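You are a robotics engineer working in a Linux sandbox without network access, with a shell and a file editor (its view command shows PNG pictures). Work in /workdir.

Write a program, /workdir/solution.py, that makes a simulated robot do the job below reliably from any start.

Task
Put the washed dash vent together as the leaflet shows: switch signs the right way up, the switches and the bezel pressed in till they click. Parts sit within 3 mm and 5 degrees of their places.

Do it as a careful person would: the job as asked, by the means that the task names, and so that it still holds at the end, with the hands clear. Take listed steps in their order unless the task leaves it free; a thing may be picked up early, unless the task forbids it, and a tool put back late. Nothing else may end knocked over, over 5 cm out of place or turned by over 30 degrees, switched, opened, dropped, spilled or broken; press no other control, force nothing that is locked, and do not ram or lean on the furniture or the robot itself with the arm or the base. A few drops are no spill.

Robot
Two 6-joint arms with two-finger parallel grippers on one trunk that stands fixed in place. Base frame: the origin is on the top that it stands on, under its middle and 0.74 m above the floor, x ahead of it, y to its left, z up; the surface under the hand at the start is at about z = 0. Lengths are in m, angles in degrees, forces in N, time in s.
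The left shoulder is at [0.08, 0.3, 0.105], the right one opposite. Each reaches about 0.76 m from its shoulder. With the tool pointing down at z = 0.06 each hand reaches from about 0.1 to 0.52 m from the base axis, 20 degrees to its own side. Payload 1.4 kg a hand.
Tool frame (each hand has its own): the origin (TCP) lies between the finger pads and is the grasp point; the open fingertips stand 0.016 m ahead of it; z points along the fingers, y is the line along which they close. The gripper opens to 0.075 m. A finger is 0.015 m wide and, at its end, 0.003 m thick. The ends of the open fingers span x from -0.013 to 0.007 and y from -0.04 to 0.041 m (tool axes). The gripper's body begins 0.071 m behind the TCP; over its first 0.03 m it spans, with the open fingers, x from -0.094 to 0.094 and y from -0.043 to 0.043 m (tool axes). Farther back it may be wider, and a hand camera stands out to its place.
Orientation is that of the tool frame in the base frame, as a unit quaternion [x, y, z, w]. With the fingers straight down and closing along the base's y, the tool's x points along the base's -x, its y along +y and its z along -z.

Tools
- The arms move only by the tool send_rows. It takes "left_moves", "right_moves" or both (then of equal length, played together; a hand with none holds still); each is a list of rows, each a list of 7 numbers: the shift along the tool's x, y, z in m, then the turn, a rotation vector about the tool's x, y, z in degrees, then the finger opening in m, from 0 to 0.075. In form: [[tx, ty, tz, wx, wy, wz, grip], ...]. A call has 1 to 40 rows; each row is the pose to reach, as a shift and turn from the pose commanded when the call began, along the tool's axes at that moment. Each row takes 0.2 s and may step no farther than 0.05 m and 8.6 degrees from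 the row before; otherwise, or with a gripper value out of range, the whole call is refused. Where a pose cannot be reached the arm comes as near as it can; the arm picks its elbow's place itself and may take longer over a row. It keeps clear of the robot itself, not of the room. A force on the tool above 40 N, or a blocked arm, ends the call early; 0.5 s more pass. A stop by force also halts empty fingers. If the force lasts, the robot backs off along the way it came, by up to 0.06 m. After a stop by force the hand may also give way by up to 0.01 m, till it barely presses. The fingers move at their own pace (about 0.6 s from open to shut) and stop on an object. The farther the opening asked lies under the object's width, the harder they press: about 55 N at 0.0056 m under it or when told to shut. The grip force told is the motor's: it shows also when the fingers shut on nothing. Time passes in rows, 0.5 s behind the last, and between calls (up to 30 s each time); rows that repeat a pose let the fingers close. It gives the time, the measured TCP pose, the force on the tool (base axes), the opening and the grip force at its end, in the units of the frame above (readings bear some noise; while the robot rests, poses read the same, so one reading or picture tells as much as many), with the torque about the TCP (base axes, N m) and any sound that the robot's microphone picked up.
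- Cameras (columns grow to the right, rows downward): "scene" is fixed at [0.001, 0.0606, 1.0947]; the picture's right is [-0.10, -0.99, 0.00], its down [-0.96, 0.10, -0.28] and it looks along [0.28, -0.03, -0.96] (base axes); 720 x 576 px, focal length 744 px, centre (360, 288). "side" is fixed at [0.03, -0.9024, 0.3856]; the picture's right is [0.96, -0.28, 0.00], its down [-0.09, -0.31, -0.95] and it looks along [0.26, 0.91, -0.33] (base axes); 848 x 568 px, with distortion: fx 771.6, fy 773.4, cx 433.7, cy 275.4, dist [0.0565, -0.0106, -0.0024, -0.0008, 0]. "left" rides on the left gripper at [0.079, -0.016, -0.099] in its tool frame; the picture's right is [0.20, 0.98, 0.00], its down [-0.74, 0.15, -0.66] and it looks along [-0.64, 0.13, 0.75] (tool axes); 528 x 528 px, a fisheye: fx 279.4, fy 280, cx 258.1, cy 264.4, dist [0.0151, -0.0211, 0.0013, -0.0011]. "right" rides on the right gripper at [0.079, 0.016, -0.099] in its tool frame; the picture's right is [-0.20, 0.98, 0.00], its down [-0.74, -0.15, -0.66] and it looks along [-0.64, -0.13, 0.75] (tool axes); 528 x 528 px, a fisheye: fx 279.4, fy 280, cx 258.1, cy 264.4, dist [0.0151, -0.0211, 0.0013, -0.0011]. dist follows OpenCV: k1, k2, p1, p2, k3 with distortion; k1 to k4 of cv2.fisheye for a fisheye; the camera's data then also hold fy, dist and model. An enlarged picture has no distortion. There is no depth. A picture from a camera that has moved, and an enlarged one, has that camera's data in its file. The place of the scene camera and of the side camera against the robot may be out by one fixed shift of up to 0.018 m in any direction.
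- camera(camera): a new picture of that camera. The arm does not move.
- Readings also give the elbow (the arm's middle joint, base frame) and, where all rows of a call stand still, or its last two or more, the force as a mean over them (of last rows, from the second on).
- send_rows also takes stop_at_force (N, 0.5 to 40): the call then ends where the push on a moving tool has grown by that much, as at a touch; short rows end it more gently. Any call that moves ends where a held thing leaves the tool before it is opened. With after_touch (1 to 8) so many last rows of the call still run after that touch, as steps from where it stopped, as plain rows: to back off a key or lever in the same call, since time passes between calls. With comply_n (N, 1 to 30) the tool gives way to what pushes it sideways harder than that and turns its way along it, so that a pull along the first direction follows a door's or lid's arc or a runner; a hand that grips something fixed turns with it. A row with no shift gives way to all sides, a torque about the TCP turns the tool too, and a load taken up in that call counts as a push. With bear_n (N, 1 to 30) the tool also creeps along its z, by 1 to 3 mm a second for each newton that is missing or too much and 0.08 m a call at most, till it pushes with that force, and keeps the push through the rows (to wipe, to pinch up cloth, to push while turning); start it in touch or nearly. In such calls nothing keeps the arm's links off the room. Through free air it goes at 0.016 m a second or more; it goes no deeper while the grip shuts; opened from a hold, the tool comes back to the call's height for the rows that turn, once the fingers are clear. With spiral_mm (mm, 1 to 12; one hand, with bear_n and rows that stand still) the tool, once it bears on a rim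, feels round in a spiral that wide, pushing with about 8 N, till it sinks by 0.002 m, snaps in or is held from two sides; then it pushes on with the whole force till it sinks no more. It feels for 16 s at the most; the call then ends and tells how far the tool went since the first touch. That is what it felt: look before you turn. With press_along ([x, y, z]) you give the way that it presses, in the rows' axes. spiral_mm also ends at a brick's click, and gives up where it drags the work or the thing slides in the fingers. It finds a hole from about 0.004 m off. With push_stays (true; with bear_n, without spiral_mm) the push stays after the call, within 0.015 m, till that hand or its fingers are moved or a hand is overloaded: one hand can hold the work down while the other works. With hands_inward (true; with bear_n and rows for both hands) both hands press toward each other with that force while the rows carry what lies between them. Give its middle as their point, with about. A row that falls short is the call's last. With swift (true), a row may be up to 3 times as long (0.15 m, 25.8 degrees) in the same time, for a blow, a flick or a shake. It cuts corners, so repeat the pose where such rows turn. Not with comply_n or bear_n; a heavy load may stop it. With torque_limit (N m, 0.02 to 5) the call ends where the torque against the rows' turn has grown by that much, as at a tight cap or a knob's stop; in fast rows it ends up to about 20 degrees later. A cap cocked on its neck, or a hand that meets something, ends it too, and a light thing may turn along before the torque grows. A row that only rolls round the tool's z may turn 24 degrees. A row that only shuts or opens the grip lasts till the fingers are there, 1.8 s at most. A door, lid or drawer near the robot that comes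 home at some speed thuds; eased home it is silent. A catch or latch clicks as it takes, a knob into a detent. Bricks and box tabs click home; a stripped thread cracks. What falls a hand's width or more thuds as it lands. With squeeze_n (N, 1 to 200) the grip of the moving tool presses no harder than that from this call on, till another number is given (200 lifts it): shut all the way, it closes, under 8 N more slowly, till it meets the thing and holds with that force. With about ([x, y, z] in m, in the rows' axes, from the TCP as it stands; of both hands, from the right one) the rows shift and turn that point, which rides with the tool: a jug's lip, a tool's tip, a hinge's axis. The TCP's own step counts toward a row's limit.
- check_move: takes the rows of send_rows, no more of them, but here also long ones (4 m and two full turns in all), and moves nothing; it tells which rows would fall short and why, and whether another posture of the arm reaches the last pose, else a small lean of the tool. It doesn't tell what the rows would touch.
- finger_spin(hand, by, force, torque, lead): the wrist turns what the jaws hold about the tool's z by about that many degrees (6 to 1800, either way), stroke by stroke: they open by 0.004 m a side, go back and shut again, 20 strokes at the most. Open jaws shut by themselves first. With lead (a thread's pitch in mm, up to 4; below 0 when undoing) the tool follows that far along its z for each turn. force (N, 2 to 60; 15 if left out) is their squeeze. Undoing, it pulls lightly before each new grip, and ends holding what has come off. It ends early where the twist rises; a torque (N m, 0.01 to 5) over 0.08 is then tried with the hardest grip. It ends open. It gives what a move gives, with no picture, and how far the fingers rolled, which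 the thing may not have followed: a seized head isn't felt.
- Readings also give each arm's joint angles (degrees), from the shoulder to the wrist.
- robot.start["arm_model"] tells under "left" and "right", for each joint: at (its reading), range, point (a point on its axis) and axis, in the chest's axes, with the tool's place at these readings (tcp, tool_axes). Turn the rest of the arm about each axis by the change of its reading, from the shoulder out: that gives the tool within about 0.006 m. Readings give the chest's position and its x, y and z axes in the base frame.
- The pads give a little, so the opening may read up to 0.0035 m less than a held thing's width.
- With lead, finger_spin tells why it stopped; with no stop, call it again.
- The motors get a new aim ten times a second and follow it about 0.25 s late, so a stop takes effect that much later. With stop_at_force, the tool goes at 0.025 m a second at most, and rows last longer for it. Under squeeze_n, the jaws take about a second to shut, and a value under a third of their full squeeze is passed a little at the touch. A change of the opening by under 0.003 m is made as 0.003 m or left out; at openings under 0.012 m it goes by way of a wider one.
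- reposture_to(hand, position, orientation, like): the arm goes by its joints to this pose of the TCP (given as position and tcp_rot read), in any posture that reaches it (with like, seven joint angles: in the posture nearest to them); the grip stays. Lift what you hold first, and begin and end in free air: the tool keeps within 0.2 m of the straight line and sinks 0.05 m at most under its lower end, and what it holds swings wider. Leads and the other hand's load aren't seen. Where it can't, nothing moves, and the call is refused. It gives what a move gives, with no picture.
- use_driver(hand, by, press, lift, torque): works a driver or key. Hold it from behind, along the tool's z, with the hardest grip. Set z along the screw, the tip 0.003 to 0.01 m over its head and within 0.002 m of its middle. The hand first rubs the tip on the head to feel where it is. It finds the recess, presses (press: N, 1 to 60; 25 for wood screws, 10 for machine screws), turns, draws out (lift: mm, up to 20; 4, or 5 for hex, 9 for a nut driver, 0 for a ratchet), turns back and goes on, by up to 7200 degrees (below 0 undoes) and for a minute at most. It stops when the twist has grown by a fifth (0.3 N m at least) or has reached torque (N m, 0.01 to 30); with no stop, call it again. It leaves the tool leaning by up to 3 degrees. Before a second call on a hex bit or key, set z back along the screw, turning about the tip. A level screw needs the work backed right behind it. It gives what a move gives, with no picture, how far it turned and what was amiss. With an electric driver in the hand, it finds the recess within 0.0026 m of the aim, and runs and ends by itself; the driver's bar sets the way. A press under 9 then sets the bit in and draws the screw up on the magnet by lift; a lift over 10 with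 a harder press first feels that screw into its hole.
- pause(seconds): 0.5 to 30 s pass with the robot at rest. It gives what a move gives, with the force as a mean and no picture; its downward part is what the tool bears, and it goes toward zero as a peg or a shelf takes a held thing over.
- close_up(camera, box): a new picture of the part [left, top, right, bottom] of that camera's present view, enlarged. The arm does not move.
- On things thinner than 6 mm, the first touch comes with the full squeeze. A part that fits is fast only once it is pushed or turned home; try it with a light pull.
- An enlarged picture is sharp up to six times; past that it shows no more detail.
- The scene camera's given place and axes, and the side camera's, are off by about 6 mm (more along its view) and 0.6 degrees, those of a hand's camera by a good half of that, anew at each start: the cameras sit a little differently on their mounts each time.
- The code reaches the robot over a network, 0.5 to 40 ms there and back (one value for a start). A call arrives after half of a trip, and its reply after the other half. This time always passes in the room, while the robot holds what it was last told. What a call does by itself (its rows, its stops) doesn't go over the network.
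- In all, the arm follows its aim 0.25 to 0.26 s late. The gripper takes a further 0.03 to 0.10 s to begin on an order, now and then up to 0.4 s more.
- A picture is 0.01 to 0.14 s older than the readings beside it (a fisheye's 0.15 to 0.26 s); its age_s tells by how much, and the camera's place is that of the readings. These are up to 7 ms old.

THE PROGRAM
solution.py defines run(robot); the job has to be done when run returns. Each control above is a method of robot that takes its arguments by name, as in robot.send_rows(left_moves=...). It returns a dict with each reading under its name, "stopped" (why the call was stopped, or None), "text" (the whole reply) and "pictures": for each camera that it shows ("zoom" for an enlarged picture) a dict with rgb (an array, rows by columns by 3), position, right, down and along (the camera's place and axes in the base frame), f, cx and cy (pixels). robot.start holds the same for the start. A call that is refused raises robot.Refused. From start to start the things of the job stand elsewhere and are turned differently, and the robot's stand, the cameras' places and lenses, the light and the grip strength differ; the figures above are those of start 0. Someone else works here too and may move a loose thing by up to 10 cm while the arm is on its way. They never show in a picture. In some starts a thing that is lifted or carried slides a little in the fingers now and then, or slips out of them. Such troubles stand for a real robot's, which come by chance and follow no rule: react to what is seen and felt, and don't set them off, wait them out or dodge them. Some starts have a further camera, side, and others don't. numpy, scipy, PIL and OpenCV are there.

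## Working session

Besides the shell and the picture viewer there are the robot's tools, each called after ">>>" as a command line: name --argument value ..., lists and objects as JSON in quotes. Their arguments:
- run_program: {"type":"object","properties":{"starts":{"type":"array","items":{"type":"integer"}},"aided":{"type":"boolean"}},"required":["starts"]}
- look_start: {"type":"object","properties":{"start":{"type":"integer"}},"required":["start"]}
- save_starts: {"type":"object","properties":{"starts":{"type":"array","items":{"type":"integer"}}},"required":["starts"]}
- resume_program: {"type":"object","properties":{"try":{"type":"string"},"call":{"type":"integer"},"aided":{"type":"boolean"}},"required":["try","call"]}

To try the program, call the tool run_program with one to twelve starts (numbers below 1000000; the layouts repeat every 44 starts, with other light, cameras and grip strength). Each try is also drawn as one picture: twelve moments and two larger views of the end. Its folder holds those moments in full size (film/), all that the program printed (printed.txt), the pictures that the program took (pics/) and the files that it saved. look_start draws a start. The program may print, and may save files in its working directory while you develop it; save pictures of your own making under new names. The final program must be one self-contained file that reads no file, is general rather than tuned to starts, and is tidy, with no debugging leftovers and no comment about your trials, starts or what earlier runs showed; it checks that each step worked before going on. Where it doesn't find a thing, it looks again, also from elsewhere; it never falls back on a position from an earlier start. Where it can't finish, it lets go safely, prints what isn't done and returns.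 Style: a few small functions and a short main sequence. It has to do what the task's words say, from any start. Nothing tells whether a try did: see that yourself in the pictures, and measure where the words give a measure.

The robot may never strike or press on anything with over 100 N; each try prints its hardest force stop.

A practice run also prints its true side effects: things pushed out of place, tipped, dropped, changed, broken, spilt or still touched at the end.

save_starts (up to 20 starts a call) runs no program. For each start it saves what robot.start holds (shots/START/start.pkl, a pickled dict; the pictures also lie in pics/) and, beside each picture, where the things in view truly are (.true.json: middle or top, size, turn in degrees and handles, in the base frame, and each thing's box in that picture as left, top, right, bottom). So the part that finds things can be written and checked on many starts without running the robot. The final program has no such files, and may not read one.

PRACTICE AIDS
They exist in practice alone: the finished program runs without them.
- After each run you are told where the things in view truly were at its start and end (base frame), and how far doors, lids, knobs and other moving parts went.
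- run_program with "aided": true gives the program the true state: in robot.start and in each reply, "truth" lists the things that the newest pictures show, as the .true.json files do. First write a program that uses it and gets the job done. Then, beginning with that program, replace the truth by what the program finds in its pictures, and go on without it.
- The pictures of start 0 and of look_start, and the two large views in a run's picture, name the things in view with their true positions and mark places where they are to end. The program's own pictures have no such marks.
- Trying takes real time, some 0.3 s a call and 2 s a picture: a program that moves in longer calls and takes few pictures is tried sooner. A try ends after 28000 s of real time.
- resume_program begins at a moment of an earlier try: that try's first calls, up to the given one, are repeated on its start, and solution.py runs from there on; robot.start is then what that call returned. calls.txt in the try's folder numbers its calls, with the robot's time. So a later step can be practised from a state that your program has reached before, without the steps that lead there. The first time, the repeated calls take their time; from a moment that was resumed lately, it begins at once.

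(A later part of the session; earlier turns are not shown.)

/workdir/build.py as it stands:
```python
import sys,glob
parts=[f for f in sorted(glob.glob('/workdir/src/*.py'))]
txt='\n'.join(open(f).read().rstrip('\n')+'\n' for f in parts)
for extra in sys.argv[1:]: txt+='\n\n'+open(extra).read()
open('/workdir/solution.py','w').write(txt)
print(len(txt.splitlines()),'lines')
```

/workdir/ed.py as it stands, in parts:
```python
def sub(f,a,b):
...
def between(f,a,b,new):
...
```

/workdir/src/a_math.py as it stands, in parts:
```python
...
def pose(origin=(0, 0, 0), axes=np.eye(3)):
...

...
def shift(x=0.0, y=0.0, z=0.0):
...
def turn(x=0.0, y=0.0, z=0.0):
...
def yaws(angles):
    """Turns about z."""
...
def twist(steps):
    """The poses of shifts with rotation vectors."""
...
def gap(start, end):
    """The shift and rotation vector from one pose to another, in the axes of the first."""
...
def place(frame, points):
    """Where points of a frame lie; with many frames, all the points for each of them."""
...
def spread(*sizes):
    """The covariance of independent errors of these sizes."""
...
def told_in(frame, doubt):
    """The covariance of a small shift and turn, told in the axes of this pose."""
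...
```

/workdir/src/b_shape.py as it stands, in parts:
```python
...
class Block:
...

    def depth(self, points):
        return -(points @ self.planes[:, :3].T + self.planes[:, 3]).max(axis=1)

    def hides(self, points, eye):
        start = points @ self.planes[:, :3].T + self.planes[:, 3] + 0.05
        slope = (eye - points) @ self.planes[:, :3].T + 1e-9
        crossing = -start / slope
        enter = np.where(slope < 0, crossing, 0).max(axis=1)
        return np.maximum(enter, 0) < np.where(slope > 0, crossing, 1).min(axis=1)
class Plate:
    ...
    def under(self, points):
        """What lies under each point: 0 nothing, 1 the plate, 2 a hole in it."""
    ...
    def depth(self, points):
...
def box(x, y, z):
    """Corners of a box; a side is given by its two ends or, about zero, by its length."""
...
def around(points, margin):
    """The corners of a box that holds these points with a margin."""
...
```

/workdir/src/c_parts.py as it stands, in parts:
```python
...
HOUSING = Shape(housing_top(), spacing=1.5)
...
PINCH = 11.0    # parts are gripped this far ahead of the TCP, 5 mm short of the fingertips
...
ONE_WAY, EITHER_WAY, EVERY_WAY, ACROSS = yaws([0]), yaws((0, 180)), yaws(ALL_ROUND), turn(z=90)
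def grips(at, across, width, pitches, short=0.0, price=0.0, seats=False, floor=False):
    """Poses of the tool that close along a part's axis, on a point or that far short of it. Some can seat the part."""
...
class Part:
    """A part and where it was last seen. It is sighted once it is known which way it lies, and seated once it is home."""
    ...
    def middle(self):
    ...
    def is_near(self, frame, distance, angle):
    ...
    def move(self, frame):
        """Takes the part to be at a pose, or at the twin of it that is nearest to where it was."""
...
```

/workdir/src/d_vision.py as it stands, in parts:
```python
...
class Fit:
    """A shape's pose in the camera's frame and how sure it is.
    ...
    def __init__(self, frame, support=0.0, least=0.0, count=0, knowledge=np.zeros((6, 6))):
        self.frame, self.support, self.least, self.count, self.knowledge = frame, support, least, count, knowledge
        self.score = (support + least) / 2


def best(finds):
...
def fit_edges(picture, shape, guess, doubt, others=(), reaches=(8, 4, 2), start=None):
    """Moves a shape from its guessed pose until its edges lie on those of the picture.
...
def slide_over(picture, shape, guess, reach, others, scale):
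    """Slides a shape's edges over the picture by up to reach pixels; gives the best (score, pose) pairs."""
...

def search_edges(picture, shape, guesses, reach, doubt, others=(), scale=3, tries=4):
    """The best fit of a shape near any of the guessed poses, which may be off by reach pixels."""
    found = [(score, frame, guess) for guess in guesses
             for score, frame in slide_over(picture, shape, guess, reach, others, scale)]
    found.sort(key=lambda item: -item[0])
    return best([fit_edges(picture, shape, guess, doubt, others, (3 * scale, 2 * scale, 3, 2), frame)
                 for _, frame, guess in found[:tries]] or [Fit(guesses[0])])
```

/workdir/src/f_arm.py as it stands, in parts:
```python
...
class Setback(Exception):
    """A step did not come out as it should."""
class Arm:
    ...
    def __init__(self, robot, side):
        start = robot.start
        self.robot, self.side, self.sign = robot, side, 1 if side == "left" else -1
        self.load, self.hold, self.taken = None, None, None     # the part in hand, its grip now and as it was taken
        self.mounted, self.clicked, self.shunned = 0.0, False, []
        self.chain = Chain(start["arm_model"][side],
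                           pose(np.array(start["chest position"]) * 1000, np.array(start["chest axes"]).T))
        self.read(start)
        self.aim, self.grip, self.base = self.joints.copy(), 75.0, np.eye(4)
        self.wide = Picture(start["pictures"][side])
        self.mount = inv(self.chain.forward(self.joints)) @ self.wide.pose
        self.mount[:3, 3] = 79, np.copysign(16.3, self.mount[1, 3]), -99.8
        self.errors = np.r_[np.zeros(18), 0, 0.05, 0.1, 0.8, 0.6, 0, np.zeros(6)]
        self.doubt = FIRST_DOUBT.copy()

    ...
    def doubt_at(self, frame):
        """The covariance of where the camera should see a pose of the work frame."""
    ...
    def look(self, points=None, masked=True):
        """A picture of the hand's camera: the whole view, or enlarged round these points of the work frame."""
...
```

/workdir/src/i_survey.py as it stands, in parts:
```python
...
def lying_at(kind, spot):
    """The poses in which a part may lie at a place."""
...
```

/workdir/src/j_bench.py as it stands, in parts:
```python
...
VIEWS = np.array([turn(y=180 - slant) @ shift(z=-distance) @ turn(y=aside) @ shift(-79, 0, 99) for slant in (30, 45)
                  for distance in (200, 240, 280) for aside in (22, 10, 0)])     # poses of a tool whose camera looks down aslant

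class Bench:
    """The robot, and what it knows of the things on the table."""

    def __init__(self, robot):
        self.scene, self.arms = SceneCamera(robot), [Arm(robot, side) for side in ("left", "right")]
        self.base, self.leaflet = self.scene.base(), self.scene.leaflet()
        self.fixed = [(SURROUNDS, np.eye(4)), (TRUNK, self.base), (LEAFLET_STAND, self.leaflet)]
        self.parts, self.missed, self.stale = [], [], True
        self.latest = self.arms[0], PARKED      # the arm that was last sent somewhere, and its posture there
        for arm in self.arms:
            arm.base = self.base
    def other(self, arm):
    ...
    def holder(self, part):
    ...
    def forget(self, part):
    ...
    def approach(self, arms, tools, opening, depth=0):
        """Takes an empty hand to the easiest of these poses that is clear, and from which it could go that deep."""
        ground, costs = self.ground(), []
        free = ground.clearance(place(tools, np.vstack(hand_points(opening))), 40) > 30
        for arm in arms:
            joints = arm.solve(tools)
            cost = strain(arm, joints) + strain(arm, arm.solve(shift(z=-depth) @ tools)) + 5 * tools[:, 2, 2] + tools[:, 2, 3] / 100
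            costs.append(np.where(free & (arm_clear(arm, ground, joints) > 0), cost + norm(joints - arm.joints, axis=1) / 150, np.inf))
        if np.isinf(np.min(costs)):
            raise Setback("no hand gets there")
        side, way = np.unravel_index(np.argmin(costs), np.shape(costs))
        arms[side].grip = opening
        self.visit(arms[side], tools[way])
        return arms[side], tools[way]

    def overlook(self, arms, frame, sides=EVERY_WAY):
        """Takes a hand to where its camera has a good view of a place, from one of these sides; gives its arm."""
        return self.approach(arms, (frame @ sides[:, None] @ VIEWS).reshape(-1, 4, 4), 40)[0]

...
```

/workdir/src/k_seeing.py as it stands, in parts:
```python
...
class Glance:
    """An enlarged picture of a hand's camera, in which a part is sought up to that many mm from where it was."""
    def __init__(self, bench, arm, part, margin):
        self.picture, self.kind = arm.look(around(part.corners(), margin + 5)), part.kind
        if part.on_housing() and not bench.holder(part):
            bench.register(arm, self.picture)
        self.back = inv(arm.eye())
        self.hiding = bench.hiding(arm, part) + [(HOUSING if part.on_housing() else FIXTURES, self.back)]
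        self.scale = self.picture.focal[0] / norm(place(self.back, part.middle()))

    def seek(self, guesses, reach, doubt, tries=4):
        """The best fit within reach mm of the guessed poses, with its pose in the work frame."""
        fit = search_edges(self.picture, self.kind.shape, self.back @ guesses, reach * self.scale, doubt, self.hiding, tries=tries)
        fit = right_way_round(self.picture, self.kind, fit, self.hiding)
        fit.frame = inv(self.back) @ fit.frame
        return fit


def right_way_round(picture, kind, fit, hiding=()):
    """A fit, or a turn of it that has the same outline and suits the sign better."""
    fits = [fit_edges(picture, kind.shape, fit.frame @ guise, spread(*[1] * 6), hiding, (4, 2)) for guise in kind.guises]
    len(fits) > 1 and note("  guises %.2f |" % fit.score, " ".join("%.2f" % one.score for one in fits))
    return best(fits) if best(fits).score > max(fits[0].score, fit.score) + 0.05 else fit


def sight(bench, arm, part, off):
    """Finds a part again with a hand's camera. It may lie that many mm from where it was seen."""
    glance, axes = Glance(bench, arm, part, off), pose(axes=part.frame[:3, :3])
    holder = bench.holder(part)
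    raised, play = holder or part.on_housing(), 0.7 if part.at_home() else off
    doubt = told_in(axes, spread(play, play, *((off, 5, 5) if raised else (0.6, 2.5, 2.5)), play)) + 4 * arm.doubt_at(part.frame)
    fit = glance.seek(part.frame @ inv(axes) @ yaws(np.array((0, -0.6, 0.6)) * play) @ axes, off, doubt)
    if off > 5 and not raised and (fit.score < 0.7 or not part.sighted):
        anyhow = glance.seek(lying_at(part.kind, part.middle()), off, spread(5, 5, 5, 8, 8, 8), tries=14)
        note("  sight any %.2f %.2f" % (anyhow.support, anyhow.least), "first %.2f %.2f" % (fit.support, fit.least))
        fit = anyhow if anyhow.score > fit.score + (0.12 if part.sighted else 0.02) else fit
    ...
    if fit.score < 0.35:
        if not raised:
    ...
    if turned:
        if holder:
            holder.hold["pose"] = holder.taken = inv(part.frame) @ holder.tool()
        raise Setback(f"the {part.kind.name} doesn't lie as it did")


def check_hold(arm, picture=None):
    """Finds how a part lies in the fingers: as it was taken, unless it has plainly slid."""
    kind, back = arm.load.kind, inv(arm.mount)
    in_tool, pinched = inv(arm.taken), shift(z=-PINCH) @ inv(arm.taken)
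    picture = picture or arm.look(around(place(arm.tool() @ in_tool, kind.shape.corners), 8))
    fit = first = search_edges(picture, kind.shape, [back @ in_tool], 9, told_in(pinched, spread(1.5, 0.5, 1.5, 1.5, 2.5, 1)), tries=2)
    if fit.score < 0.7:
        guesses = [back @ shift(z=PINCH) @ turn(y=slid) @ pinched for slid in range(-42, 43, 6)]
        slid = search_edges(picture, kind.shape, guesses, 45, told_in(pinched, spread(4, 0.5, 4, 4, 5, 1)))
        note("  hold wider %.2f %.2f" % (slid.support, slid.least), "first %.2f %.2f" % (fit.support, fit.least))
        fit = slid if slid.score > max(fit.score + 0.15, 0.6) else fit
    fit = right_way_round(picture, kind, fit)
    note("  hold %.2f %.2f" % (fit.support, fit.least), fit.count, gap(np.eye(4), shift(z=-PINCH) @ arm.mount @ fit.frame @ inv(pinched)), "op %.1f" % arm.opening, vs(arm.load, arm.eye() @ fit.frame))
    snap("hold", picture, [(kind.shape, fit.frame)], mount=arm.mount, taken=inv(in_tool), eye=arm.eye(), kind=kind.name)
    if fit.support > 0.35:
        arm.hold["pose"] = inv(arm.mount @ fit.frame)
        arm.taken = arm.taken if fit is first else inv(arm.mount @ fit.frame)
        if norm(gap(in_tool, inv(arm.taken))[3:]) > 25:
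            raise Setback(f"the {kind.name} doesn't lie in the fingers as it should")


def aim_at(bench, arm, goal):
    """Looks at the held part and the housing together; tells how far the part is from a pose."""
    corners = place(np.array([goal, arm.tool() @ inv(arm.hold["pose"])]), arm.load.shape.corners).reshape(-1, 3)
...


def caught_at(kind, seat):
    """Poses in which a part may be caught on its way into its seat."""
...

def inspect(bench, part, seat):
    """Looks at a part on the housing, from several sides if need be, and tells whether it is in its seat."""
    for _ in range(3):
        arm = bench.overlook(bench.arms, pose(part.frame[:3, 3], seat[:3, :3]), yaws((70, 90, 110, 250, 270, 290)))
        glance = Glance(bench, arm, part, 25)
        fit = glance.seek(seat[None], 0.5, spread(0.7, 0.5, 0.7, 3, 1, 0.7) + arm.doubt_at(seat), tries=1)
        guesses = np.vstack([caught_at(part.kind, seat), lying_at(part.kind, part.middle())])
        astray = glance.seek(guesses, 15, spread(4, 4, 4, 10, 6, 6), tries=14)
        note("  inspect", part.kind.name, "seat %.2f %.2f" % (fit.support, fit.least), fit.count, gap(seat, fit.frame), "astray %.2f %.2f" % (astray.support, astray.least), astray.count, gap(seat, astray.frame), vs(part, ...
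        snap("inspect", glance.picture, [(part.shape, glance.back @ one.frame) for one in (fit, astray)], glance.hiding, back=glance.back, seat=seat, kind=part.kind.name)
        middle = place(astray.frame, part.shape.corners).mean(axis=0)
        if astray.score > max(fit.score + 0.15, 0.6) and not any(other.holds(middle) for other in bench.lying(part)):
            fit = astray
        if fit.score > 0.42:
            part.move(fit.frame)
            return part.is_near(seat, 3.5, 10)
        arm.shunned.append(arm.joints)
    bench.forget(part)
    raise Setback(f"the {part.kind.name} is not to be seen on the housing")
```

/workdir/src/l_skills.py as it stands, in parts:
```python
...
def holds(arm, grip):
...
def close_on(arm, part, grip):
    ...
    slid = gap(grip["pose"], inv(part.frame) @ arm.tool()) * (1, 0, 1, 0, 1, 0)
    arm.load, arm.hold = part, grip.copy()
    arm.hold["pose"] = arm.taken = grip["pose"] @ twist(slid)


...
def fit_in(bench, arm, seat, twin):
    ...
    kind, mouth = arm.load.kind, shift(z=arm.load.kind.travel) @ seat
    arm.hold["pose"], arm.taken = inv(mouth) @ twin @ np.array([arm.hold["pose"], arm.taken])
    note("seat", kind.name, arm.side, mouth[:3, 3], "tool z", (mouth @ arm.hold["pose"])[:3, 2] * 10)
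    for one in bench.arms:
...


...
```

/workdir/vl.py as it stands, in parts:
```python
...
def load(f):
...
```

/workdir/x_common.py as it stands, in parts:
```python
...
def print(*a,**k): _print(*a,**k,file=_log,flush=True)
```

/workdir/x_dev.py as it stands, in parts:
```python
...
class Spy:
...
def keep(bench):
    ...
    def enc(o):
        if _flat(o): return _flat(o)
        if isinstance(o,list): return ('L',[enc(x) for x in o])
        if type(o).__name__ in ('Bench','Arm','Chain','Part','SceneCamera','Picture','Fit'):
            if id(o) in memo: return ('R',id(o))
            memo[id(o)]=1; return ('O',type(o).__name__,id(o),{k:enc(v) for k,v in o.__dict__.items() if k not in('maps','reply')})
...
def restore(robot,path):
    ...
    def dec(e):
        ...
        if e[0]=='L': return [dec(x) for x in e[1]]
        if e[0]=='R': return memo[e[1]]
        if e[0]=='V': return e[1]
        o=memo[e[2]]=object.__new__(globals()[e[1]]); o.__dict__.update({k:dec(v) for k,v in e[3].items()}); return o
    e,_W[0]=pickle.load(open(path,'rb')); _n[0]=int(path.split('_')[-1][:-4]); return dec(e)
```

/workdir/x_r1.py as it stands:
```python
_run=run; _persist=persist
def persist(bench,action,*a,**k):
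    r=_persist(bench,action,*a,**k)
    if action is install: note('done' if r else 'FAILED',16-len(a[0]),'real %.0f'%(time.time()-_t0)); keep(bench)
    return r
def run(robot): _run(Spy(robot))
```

View /workdir/v/a.png

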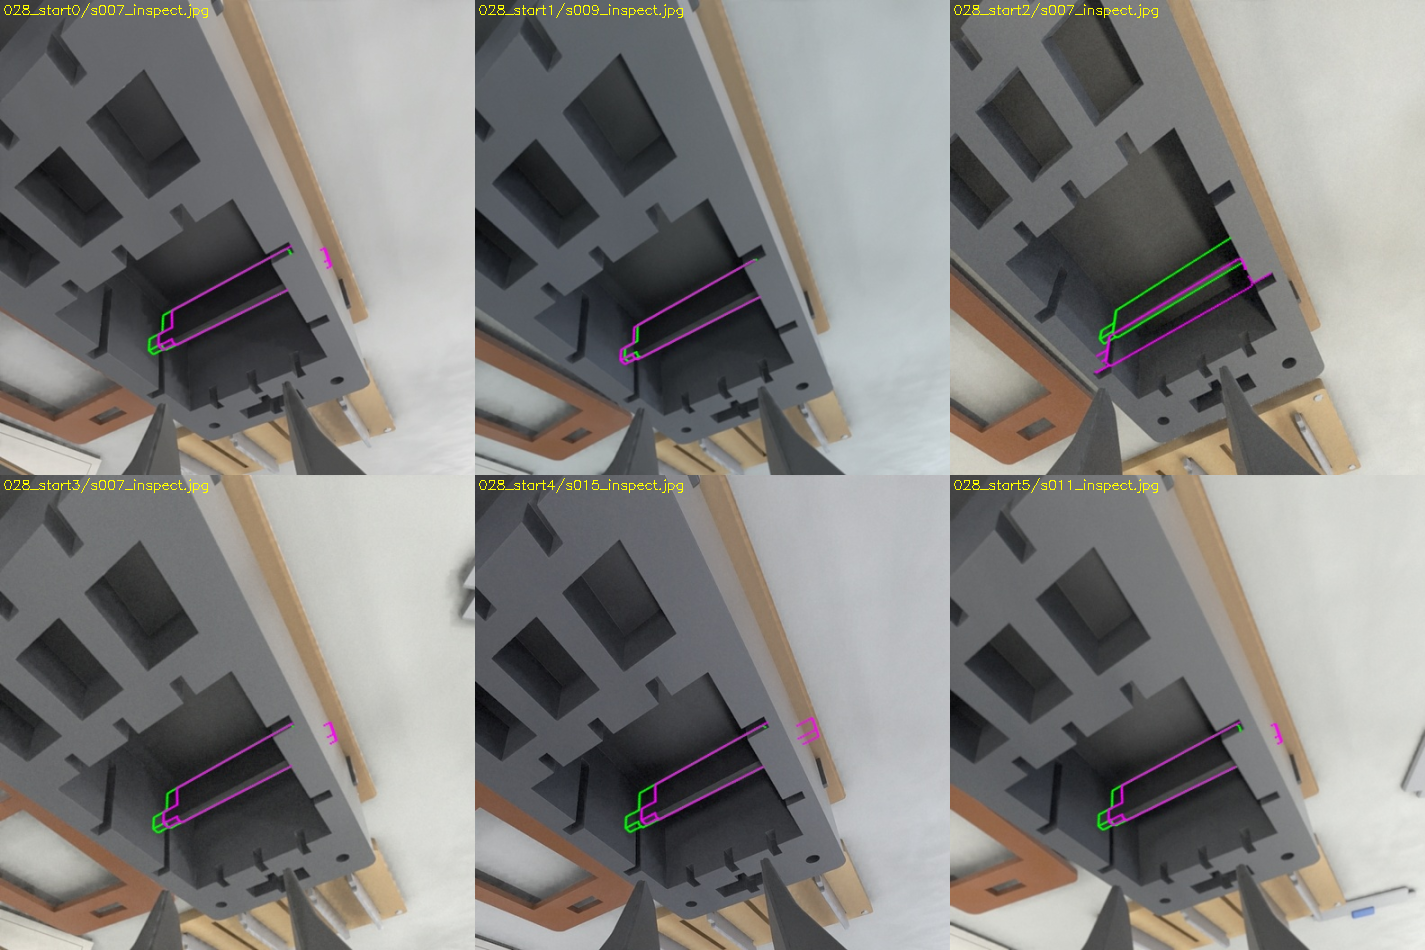

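```bash
cd /workdir; python3 - <<'EOF'
from ed import *
sub('./x_dev.py',"        if isinstance(o,list): return ('L',[enc(x) for x in o])\n","        if isinstance(o,list): return ('L',[enc(x) for x in o])\n        if isinstance(o,tuple): return ('T',[enc(x) for x in o])\n")
sub('./x_dev.py',"        if e[0]=='R'","        if e[0]=='T': return tuple(dec(x) for x in e[1])\n        if e[0]=='R'")
sub('./x_dev.py',"o.__dict__.update({k:dec(v) for k,v in e[3].items()}); return o","o.__dict__.update({k:dec(v) for k,v in e[3].items()}); e[1]=='Picture' and setattr(o,'maps',{}); return o")
f='src/b_shape.py'
sub(f,'''    def depth(self, points):
        return np.full(len(points), -np.inf)
''','''    def depth(self, points):
        return np.full(len(points), -np.inf)

    def pierced(self, points):
        """Whether any of the points lies well inside it."""
        solid = np.all([self.under(points + corner) == 1 for corner in box(4, 4, 0)], axis=0)
        return (solid & (points[:, 2] < self.top - 3)).any()
''')
f='src/d_vision.py'
sub(f,'self.score = (support + least) / 2','self.score = (support + least) / 2 * min(1, count / 50)')
between(f,'def search_edges(','','''def search_edges(picture, shape, guesses, reach, doubt, others=(), scale=3, tries=4, possible=None):
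    """The best fit of a shape near any of the guessed poses, which may be off by reach pixels."""
    found = [(score, frame, guess) for guess in guesses
             for score, frame in slide_over(picture, shape, guess, reach, others, scale)]
    found.sort(key=lambda item: -item[0])
    fits = [fit_edges(picture, shape, guess, doubt, others, (3 * scale, 2 * scale, 3, 2), frame) for _, frame, guess in found[:tries]]
    return best([*filter(possible, fits), Fit(guesses[0])])
''')
f='src/f_arm.py'
sub(f,"self.load, self.hold, self.taken = None, None, None     # the part in hand, its grip now and as it was taken",
      "self.load, self.hold, self.play = None, None, 0.0     # the part in hand, its grip, and how far that may be off")
f='src/j_bench.py'
sub(f,'axis=1) / 150','axis=1) / 80')
sub(f,'''    def overlook(self, arms, frame, sides=EVERY_WAY):''','''    def overlook(self, arms, frame, sides=EVERY_WAY, views=VIEWS):''')
sub(f,'sides[:, None] @ VIEWS)','sides[:, None] @ views)')
between(f,'VIEWS =','\n\nclass Bench','''STEEP, SHALLOW = ([turn(y=180 - slant) @ shift(z=-distance) @ turn(y=aside) @ shift(-79, 0, 99)
                   for distance in (200, 240, 280) for aside in (22, 10, 0)] for slant in (30, 45))     # tool poses to look from
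''')
sub(f,'views=VIEWS','views=STEEP + SHALLOW')
f='src/k_seeing.py'
between(f,'    def seek(','def right_way_round','''    def seek(self, guesses, reach, doubt, tries=4):
        """The best fit within reach mm of the guessed poses, with its pose in the work frame."""
        fit = search_edges(self.picture, self.kind.shape, self.back @ guesses, reach * self.scale, doubt, self.hiding,
                           tries=tries, possible=self.possible)
        fit = right_way_round(self.picture, self.kind, fit, self.hiding)
        fit.frame = inv(self.back) @ fit.frame
        return fit

    def possible(self, fit):
        """Whether the part would be clear of the housing and of the other parts there."""
        points = place(inv(self.back) @ fit.frame, self.kind.shape.points)
        return not (HOUSING.solids[0].pierced(points) or any(other.holds(points.mean(axis=0)) for other in self.seated))


''')
sub(f,'''        self.back = inv(arm.eye())
''','''        self.back, self.seated = inv(arm.eye()), [other for other in bench.parts if other.seated]
''')
sub(f,"holder.hold[\"pose\"] = holder.taken = inv(part.frame) @ holder.tool()","holder.hold[\"pose\"], holder.play = inv(part.frame) @ holder.tool(), 3")
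between(f,'def check_hold(','def aim_at','''def check_hold(arm, picture=None):
    """Finds how a part lies in the fingers: as it did, unless it has plainly slid."""
    kind, back, play = arm.load.kind, inv(arm.mount), arm.play
    in_tool, pinched = inv(arm.hold["pose"]), shift(z=-PINCH) @ inv(arm.hold["pose"])
    picture = picture or arm.look(around(place(arm.tool() @ in_tool, kind.shape.corners), 12))
    scale = picture.focal[0] / norm((back @ in_tool)[:3, 3])
    doubt = told_in(pinched, spread(play, 0.4, play, 1.2, 1.7 * play, 0.8))
    fit = search_edges(picture, kind.shape, [back @ in_tool], play * scale, doubt, scale=3 if play > 1 else 1, tries=2)
    if fit.score < 0.7:
        guesses = [back @ shift(z=PINCH) @ turn(y=slid) @ pinched for slid in range(-42, 43, 6)]
        slid = search_edges(picture, kind.shape, guesses, 18 * scale, told_in(pinched, spread(6, 0.5, 6, 3, 5, 1)), tries=6)
        note("  hold wider %.2f %.2f" % (slid.support, slid.least), slid.count, "first %.2f %.2f" % (fit.support, fit.least))
        fit = slid if slid.score > max(fit.score + 0.15, 0.62) else fit
    fit = right_way_round(picture, kind, fit)
    note("  hold %.2f %.2f" % (fit.support, fit.least), fit.count, gap(np.eye(4), shift(z=-PINCH) @ arm.mount @ fit.frame @ inv(pinched)), "op %.1f" % arm.opening, vs(arm.load, arm.eye() @ fit.frame))
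    snap("hold", picture, [(kind.shape, fit.frame)], mount=arm.mount, taken=inv(in_tool), eye=arm.eye(), kind=kind.name)
    if fit.score > 0.45:
        arm.hold["pose"], arm.play = inv(arm.mount @ fit.frame), 0.4 if fit.score > 0.65 else play
        if norm(gap(back @ in_tool, fit.frame)[3:]) > 25:
            raise Setback(f"the {kind.name} doesn't lie in the fingers as it should")


''')
between(f,'def inspect(','','''def inspect(bench, part, seat):
    """Looks at a part on the housing, from several sides if need be, and tells whether it is in its seat."""
    for _ in range(3):
        arm = bench.overlook(bench.arms, pose(part.frame[:3, 3], seat[:3, :3]), yaws((70, 90, 110, 250, 270, 290)), STEEP)
        glance = Glance(bench, arm, part, 25)
        fit = glance.seek(seat[None], 0.5, spread(0.7, 0.5, 0.7, 3, 1, 0.7) + arm.doubt_at(seat), tries=1)
        guesses = np.vstack([caught_at(part.kind, seat), lying_at(part.kind, part.middle())])
        astray = glance.seek(guesses, 15, spread(4, 4, 4, 10, 6, 6), tries=14)
        note("  inspect", part.kind.name, "seat %.2f %.2f" % (fit.support, fit.least), fit.count, gap(seat, fit.frame), "astray %.2f %.2f" % (astray.support, astray.least), astray.count, gap(seat, astray.frame), vs(part, seat))
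        snap("inspect", glance.picture, [(part.shape, glance.back @ one.frame) for one in (fit, astray)], glance.hiding, back=glance.back, seat=seat, kind=part.kind.name)
        if fit.support < 0.6 and astray.score > max(fit.support + 0.1, 0.6):
            fit = astray
        if fit.support > 0.52:
            part.move(fit.frame)
            return part.is_near(seat, 3.5, 10)
        arm.shunned.append(arm.joints)
    bench.forget(part)
    raise Setback(f"the {part.kind.name} is not to be seen on the housing")
''')
f='src/l_skills.py'
sub(f,'''    arm.load, arm.hold = part, grip.copy()
    arm.hold["pose"] = arm.taken = grip["pose"] @ twist(slid)
''','''    arm.load, arm.hold, arm.play = part, grip.copy(), 1.5
    arm.hold["pose"] = grip["pose"] @ twist(slid)
''')
sub(f,'''    arm.hold["pose"], arm.taken = inv(mouth) @ twin @ np.array([arm.hold["pose"], arm.taken])
''','''    arm.hold["pose"] = inv(mouth) @ twin @ arm.hold["pose"]
''')
EOF
grep -n taken src/*.py | head; W=200 ./lg.sh runs/028_start5 74 90 | grep -v reach; cat > t42.py <<'EOF'
from vl import *
# replay hold sequences with the new check_hold
def note(*a): pass
def snap(*a,**k): pass
def vs(*a): return ''
import lib
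lib.note=note; lib.snap=snap; lib.vs=vs
class A:
    def tool(s): return s.e@inv(s.mount)
    def eye(s): return s.e
for run in sys.argv[1:]:
    a=None
    for f in sorted(glob.glob('runs/%s/s*.pkl'%run)):
        if 'hold' not in f: a=None; continue
        d=load(f); k=d['kind']
        if a is None:
            a=A(); a.load=Part(k,np.eye(4)); a.mount=d['mount']; a.hold=k.grips[0].copy(); a.hold['pose']=d['taken']; a.play=1.5; a.opening=3; first=d['taken']; print()
        a.e=d['eye']; twin=k.twins[np.argmin([norm(gap(t@a.hold['pose'],d['taken'])[3:]) for t in k.twins])]; a.hold['pose']=twin@a.hold['pose']
        try: check_hold(a,d['pic'])
        except Setback as e: print('SETBACK',end=' ')
        h=fit_edges(d['pic'],HOUSING,inv(a.e),spread(2,2,2,.5,.5,.5),[(k.shape,inv(a.hold['pose']@a.mount))],(12,6,3,2)); e=inv(h.frame) if h.support>.6 and h.count>200 else a.e
        cs=k.shape.corners; mid=(cs.max(0)+cs.min(0))/2
        T=np.array([t['centre'] for t in d['truth'] if t['name'].endswith(k.name)])*1000-d['W']
        out=[]
        for F in (e@d['items'][0][1],e@inv(a.hold['pose']@a.mount)):
            c=place(F,mid); t=T[norm(T-c,axis=1).argmin()]; out.append((c-t).round(1))
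        print(f[5:-9],'old',out[0],'new',out[1],a.play)
EOF
python3 t42.py 028_start4 028_start5 028_start1 2>&1 | head -70
```

```text
src/h_plan.py:142:    taken = by_hand[side, way].argmin()
src/h_plan.py:143:    return Step(arms[side], grips[way], "hand", places[(air[side, :, way] + air[1 - side, :, taken]).argmin()], grips[taken])
src/k_seeing.py:77:    snap("hold", picture, [(kind.shape, fit.frame)], mount=arm.mount, taken=inv(in_tool), eye=arm.eye(), kind=kind.name)
 75.1 hold wider 0.74 0.61 first 0.74 0.58
 75.1 hold 0.74 0.58 119 [-1.3 -0.1 -0.6 -0 -0.5 -0.4] op 3.0 TRUE [-2 86 87.] err [1.4 -0.3 0.7] tilt 1/0 yaw 180 s005
 75.1 register 0.91 500 [0.7 0.1 0.2 -0 0.1 -0.1]
 75.1 aim off [-1.2 -0.2 20.7 0 -0.5 0.3]
 77.3 hold wider 0.76 0.67 first 0.52 0.49
 77.3 hold 0.76 0.67 20 [-2.7 0.1 -0.3 -1.3 30.4 0.6] op 3.0 TRUE [-1 86 65.] err [0.1 0.5 2.3] tilt 1/30 yaw 180 s006
 77.3 SETBACK Setback("the short vane doesn't lie in the fingers as it should") [('drop_in', 1617), ('lower', 1610), ('aim_at', 1455), ('check_hold', 1448)]
 81.6 plan short vane cost 13.2 first 0.0
 81.6 hand over short vane from right
 86.1 locate right 0.84 0.81 500 [1.3 2 -0.2 -0.5 0.1 -0.3]
 86.1 hold wider 0.83 0.72 first 0.64 0.50
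 86.1 hold 0.83 0.72 115 [-0.1 -0.3 1.6 1.7 -32.8 -1.6] op 3.0 TRUE [14 -21 180.] err [0.7 -0.4 1] tilt 35/34 yaw 170 s007
 86.1 SETBACK Setback("the short vane doesn't lie in the fingers as it should") [('install', 1753), ('advance', 1722), ('hand_over', 1584), ('check_hold', 1448)]
 87.8 plan short vane cost 7.1 first 0.0
 87.8 seat short vane right [0 86 78.] tool z [4.6 0.1 -8.9]

028_start4/s003 old [-0.9  3.   0.6] new [-0.9  3.   0.4] 0.4
028_start4/s004 old [-2.2  0.3  1.9] new [-1.9  0.3  1.8] 0.4
028_start4/s005 old [-1.7  0.   1.6] new [-1.7  0.   1.4] 0.4
028_start4/s006 old [-1.6  0.3  1.2] new [-1.3  0.3  0.9] 0.4
028_start4/s007 old [-2.   0.2  1.7] new [-1.5  0.2  1.4] 0.4
028_start4/s008 old [-0.6 -0.1  2.3] new [-1.4 -0.1  1.7] 0.4
028_start4/s009 old [-1.7  0.6  1.7] new [-1.4  0.6  1.6] 0.4
028_start4/s010 old [-1.7 -0.   1.6] new [-1.4  0.   1.6] 0.4
028_start4/s011 old [-2.2  0.4  1.7] new [-2.2  0.4  1.3] 0.4
028_start4/s012 old [-2.1  0.3  1.9] new [-2.1  0.3  1.4] 0.4
028_start4/s013 old [-0.6  0.2  1.9] new [-1.4  0.1  1.1] 0.4
028_start4/s014 old [-0.9 -0.   1.6] new [-1.8 -0.   1.1] 0.4

028_start5/s003 old [-1.4  1.5 -0.5] new [-1.4  1.4 -0.5] 0.4
028_start5/s004 old [0.5 0.6 0.4] new [0.7 0.6 0.4] 0.4
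028_start5/s005 old [ 0.9 -0.2  0.2] new [ 1.1 -0.2 -0.2] 0.4
028_start5/s006 old [-0.7  0.8  2.2] new [1.3 0.2 0.6] 0.4
028_start5/s007 old [ 1.5 -0.6  0.6] new [ 0.7 -0.3  0.3] 0.4
028_start5/s008 old [ 1.5 -0.2  0.5] new [ 1.  -0.2  0.1] 0.4
028_start5/s009 old [1.5 0.4 0.2] new [ 0.9  0.3 -0.2] 0.4
028_start5/s010 old [1.9 0.1 1. ] new [ 1.5 -0.   0.5] 0.4

028_start5/s014 old [ 2.5 -0.5 -1.5] new [ 2.4 -0.4 -1.7] 0.4
028_start5/s015 old [ 1.7  0.7 -0.3] new [ 1.9  0.5 -1.7] 0.4
028_start5/s016 old [ 1.2 -0.  -0.7] new [ 1.4 -0.2 -2. ] 0.4
028_start5/s017 old [ 0.7  0.5 -1.1] new [ 2.   0.2 -1.9] 0.4

028_start5/s027 old [-0.5  0.7 -0.8] new [-0.5  0.7 -0.9] 0.4
028_start5/s028 old [-1.   0.3 -1.3] new [-1.   0.3 -1.3] 0.4
028_start5/s029 old [-0.7  0.2 -1.4] new [-0.6  0.3 -1.6] 0.4
028_start5/s030 old [ 0.5  0.1 -0.4] new [-0.9  0.4 -1. ] 0.4

028_start5/s034 old [-0.6  0.1  2.8] new [-0.4  0.2  2.1] 0.4
028_start5/s035 old [-0.6 -0.7  2.6] new [-0.3 -0.6  2. ] 0.4
028_start5/s036 old [-0.6 -0.3  2.8] new [-0.4 -0.2  2.2] 0.4
028_start5/s037 old [-0.3 -0.1  2.5] new [-0.4  0.2  2.2] 0.4

028_start1/s003 old [-1.2  1.6 -2. ] new [-1.1  1.6 -2. ] 0.4
028_start1/s004 old [ 1.5  0.4 -1.2] new [ 1.5  0.4 -2. ] 0.4
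028_start1/s005 old [ 1.1  0.3 -1.1] new [ 1.6  0.2 -1.9] 0.4
028_start1/s006 old [ 0.6 -0.8 -0.5] new [ 1.7 -0.8 -0.8] 0.4
028_start1/s007 old [ 0.7 -0.4 -0.3] new [ 1.2 -0.5 -1. ] 0.4
028_start1/s008 old [ 1.6 -0.  -1. ] new [ 1.6 -0.1 -1.5] 0.4

028_start1/s012 old [-1.5 -0.5  1.7] new [-1.4 -0.5  1.6] 0.4
028_start1/s013 old [-1.4 -0.1  2.6] new [-1.5 -0.   2.3] 0.4
028_start1/s014 old [-1.4 -0.8  1.7] new [-1.3 -0.8  1.7] 0.4
028_start1/s015 old [-1.8  0.3  2.6] new [-2.1  0.2  2.2] 0.4

028_start1/s020 old [0.1 0.3 1.7] new [-0.   0.3  2. ] 0.4
028_start1/s021 old [-0.3 -0.3  1.6] new [-0.4 -0.3  1.5] 0.4
028_start1/s022 old [-1.  -0.1  2.1] new [-0.6 -0.   2.3] 0.4
028_start1/s023 old [ 0.5 -0.   2.1] new [-0.5 -0.   2.1] 0.4

028_start1/s027 old [ 4.3  1.3 -6.4] new [-1.1  0.7  0.8] 0.4
028_start1/s028 old [ 4.3  0.8 -5.8] new [-0.5  0.2  1.8] 0.4
028_start1/s029 old [ 5.6  0.7 -6.4] new [0.2 0.2 1.3] 0.4
028_start1/s030 old [ 5.3  0.1 -5.9] new [-0.6 -0.5  1.4] 0.4
028_start1/s031 old [ 4.4  0.3 -6.5] new [-0.4 -0.3  1.3] 0.4
028_start1/s032 old [ 6.   0.3 -5.2] new [ 0.4 -0.4  2.3] 0.4

028_start1/s038 old [ 2.6 -0.2 -2.9] new [ 1.5  0.5 -4.2] 1.5
028_start1/s039 old [ 3.3 -0.2 -2.9] new [ 3.4  0.3 -3.1] 1.5
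028_start1/s040 old [ 1.  -0.6 -2.7] new [ 0.8 -0.6 -2.5] 0.4
028_start1/s041 old [ 1.7 -0.8 -1.7] new [ 1.3 -0.8 -2.3] 0.4

028_start1/s045 old [10.5  0.   3.3] new [ 1.9 -0.4 -2.8] 0.4
028_start1/s046 old [ 4.  -0.6 -3. ] new [ 1.1 -0.6 -3.3] 0.4
028_start1/s047 old [ 4.3 -0.4 -2.3] new [ 1.3 -0.4 -2.7] 0.4
```

```bash
cd /workdir; python3 build.py x_dev.py x_r1.py; python3 -c "import solution"
```

```text
1895 lines
```

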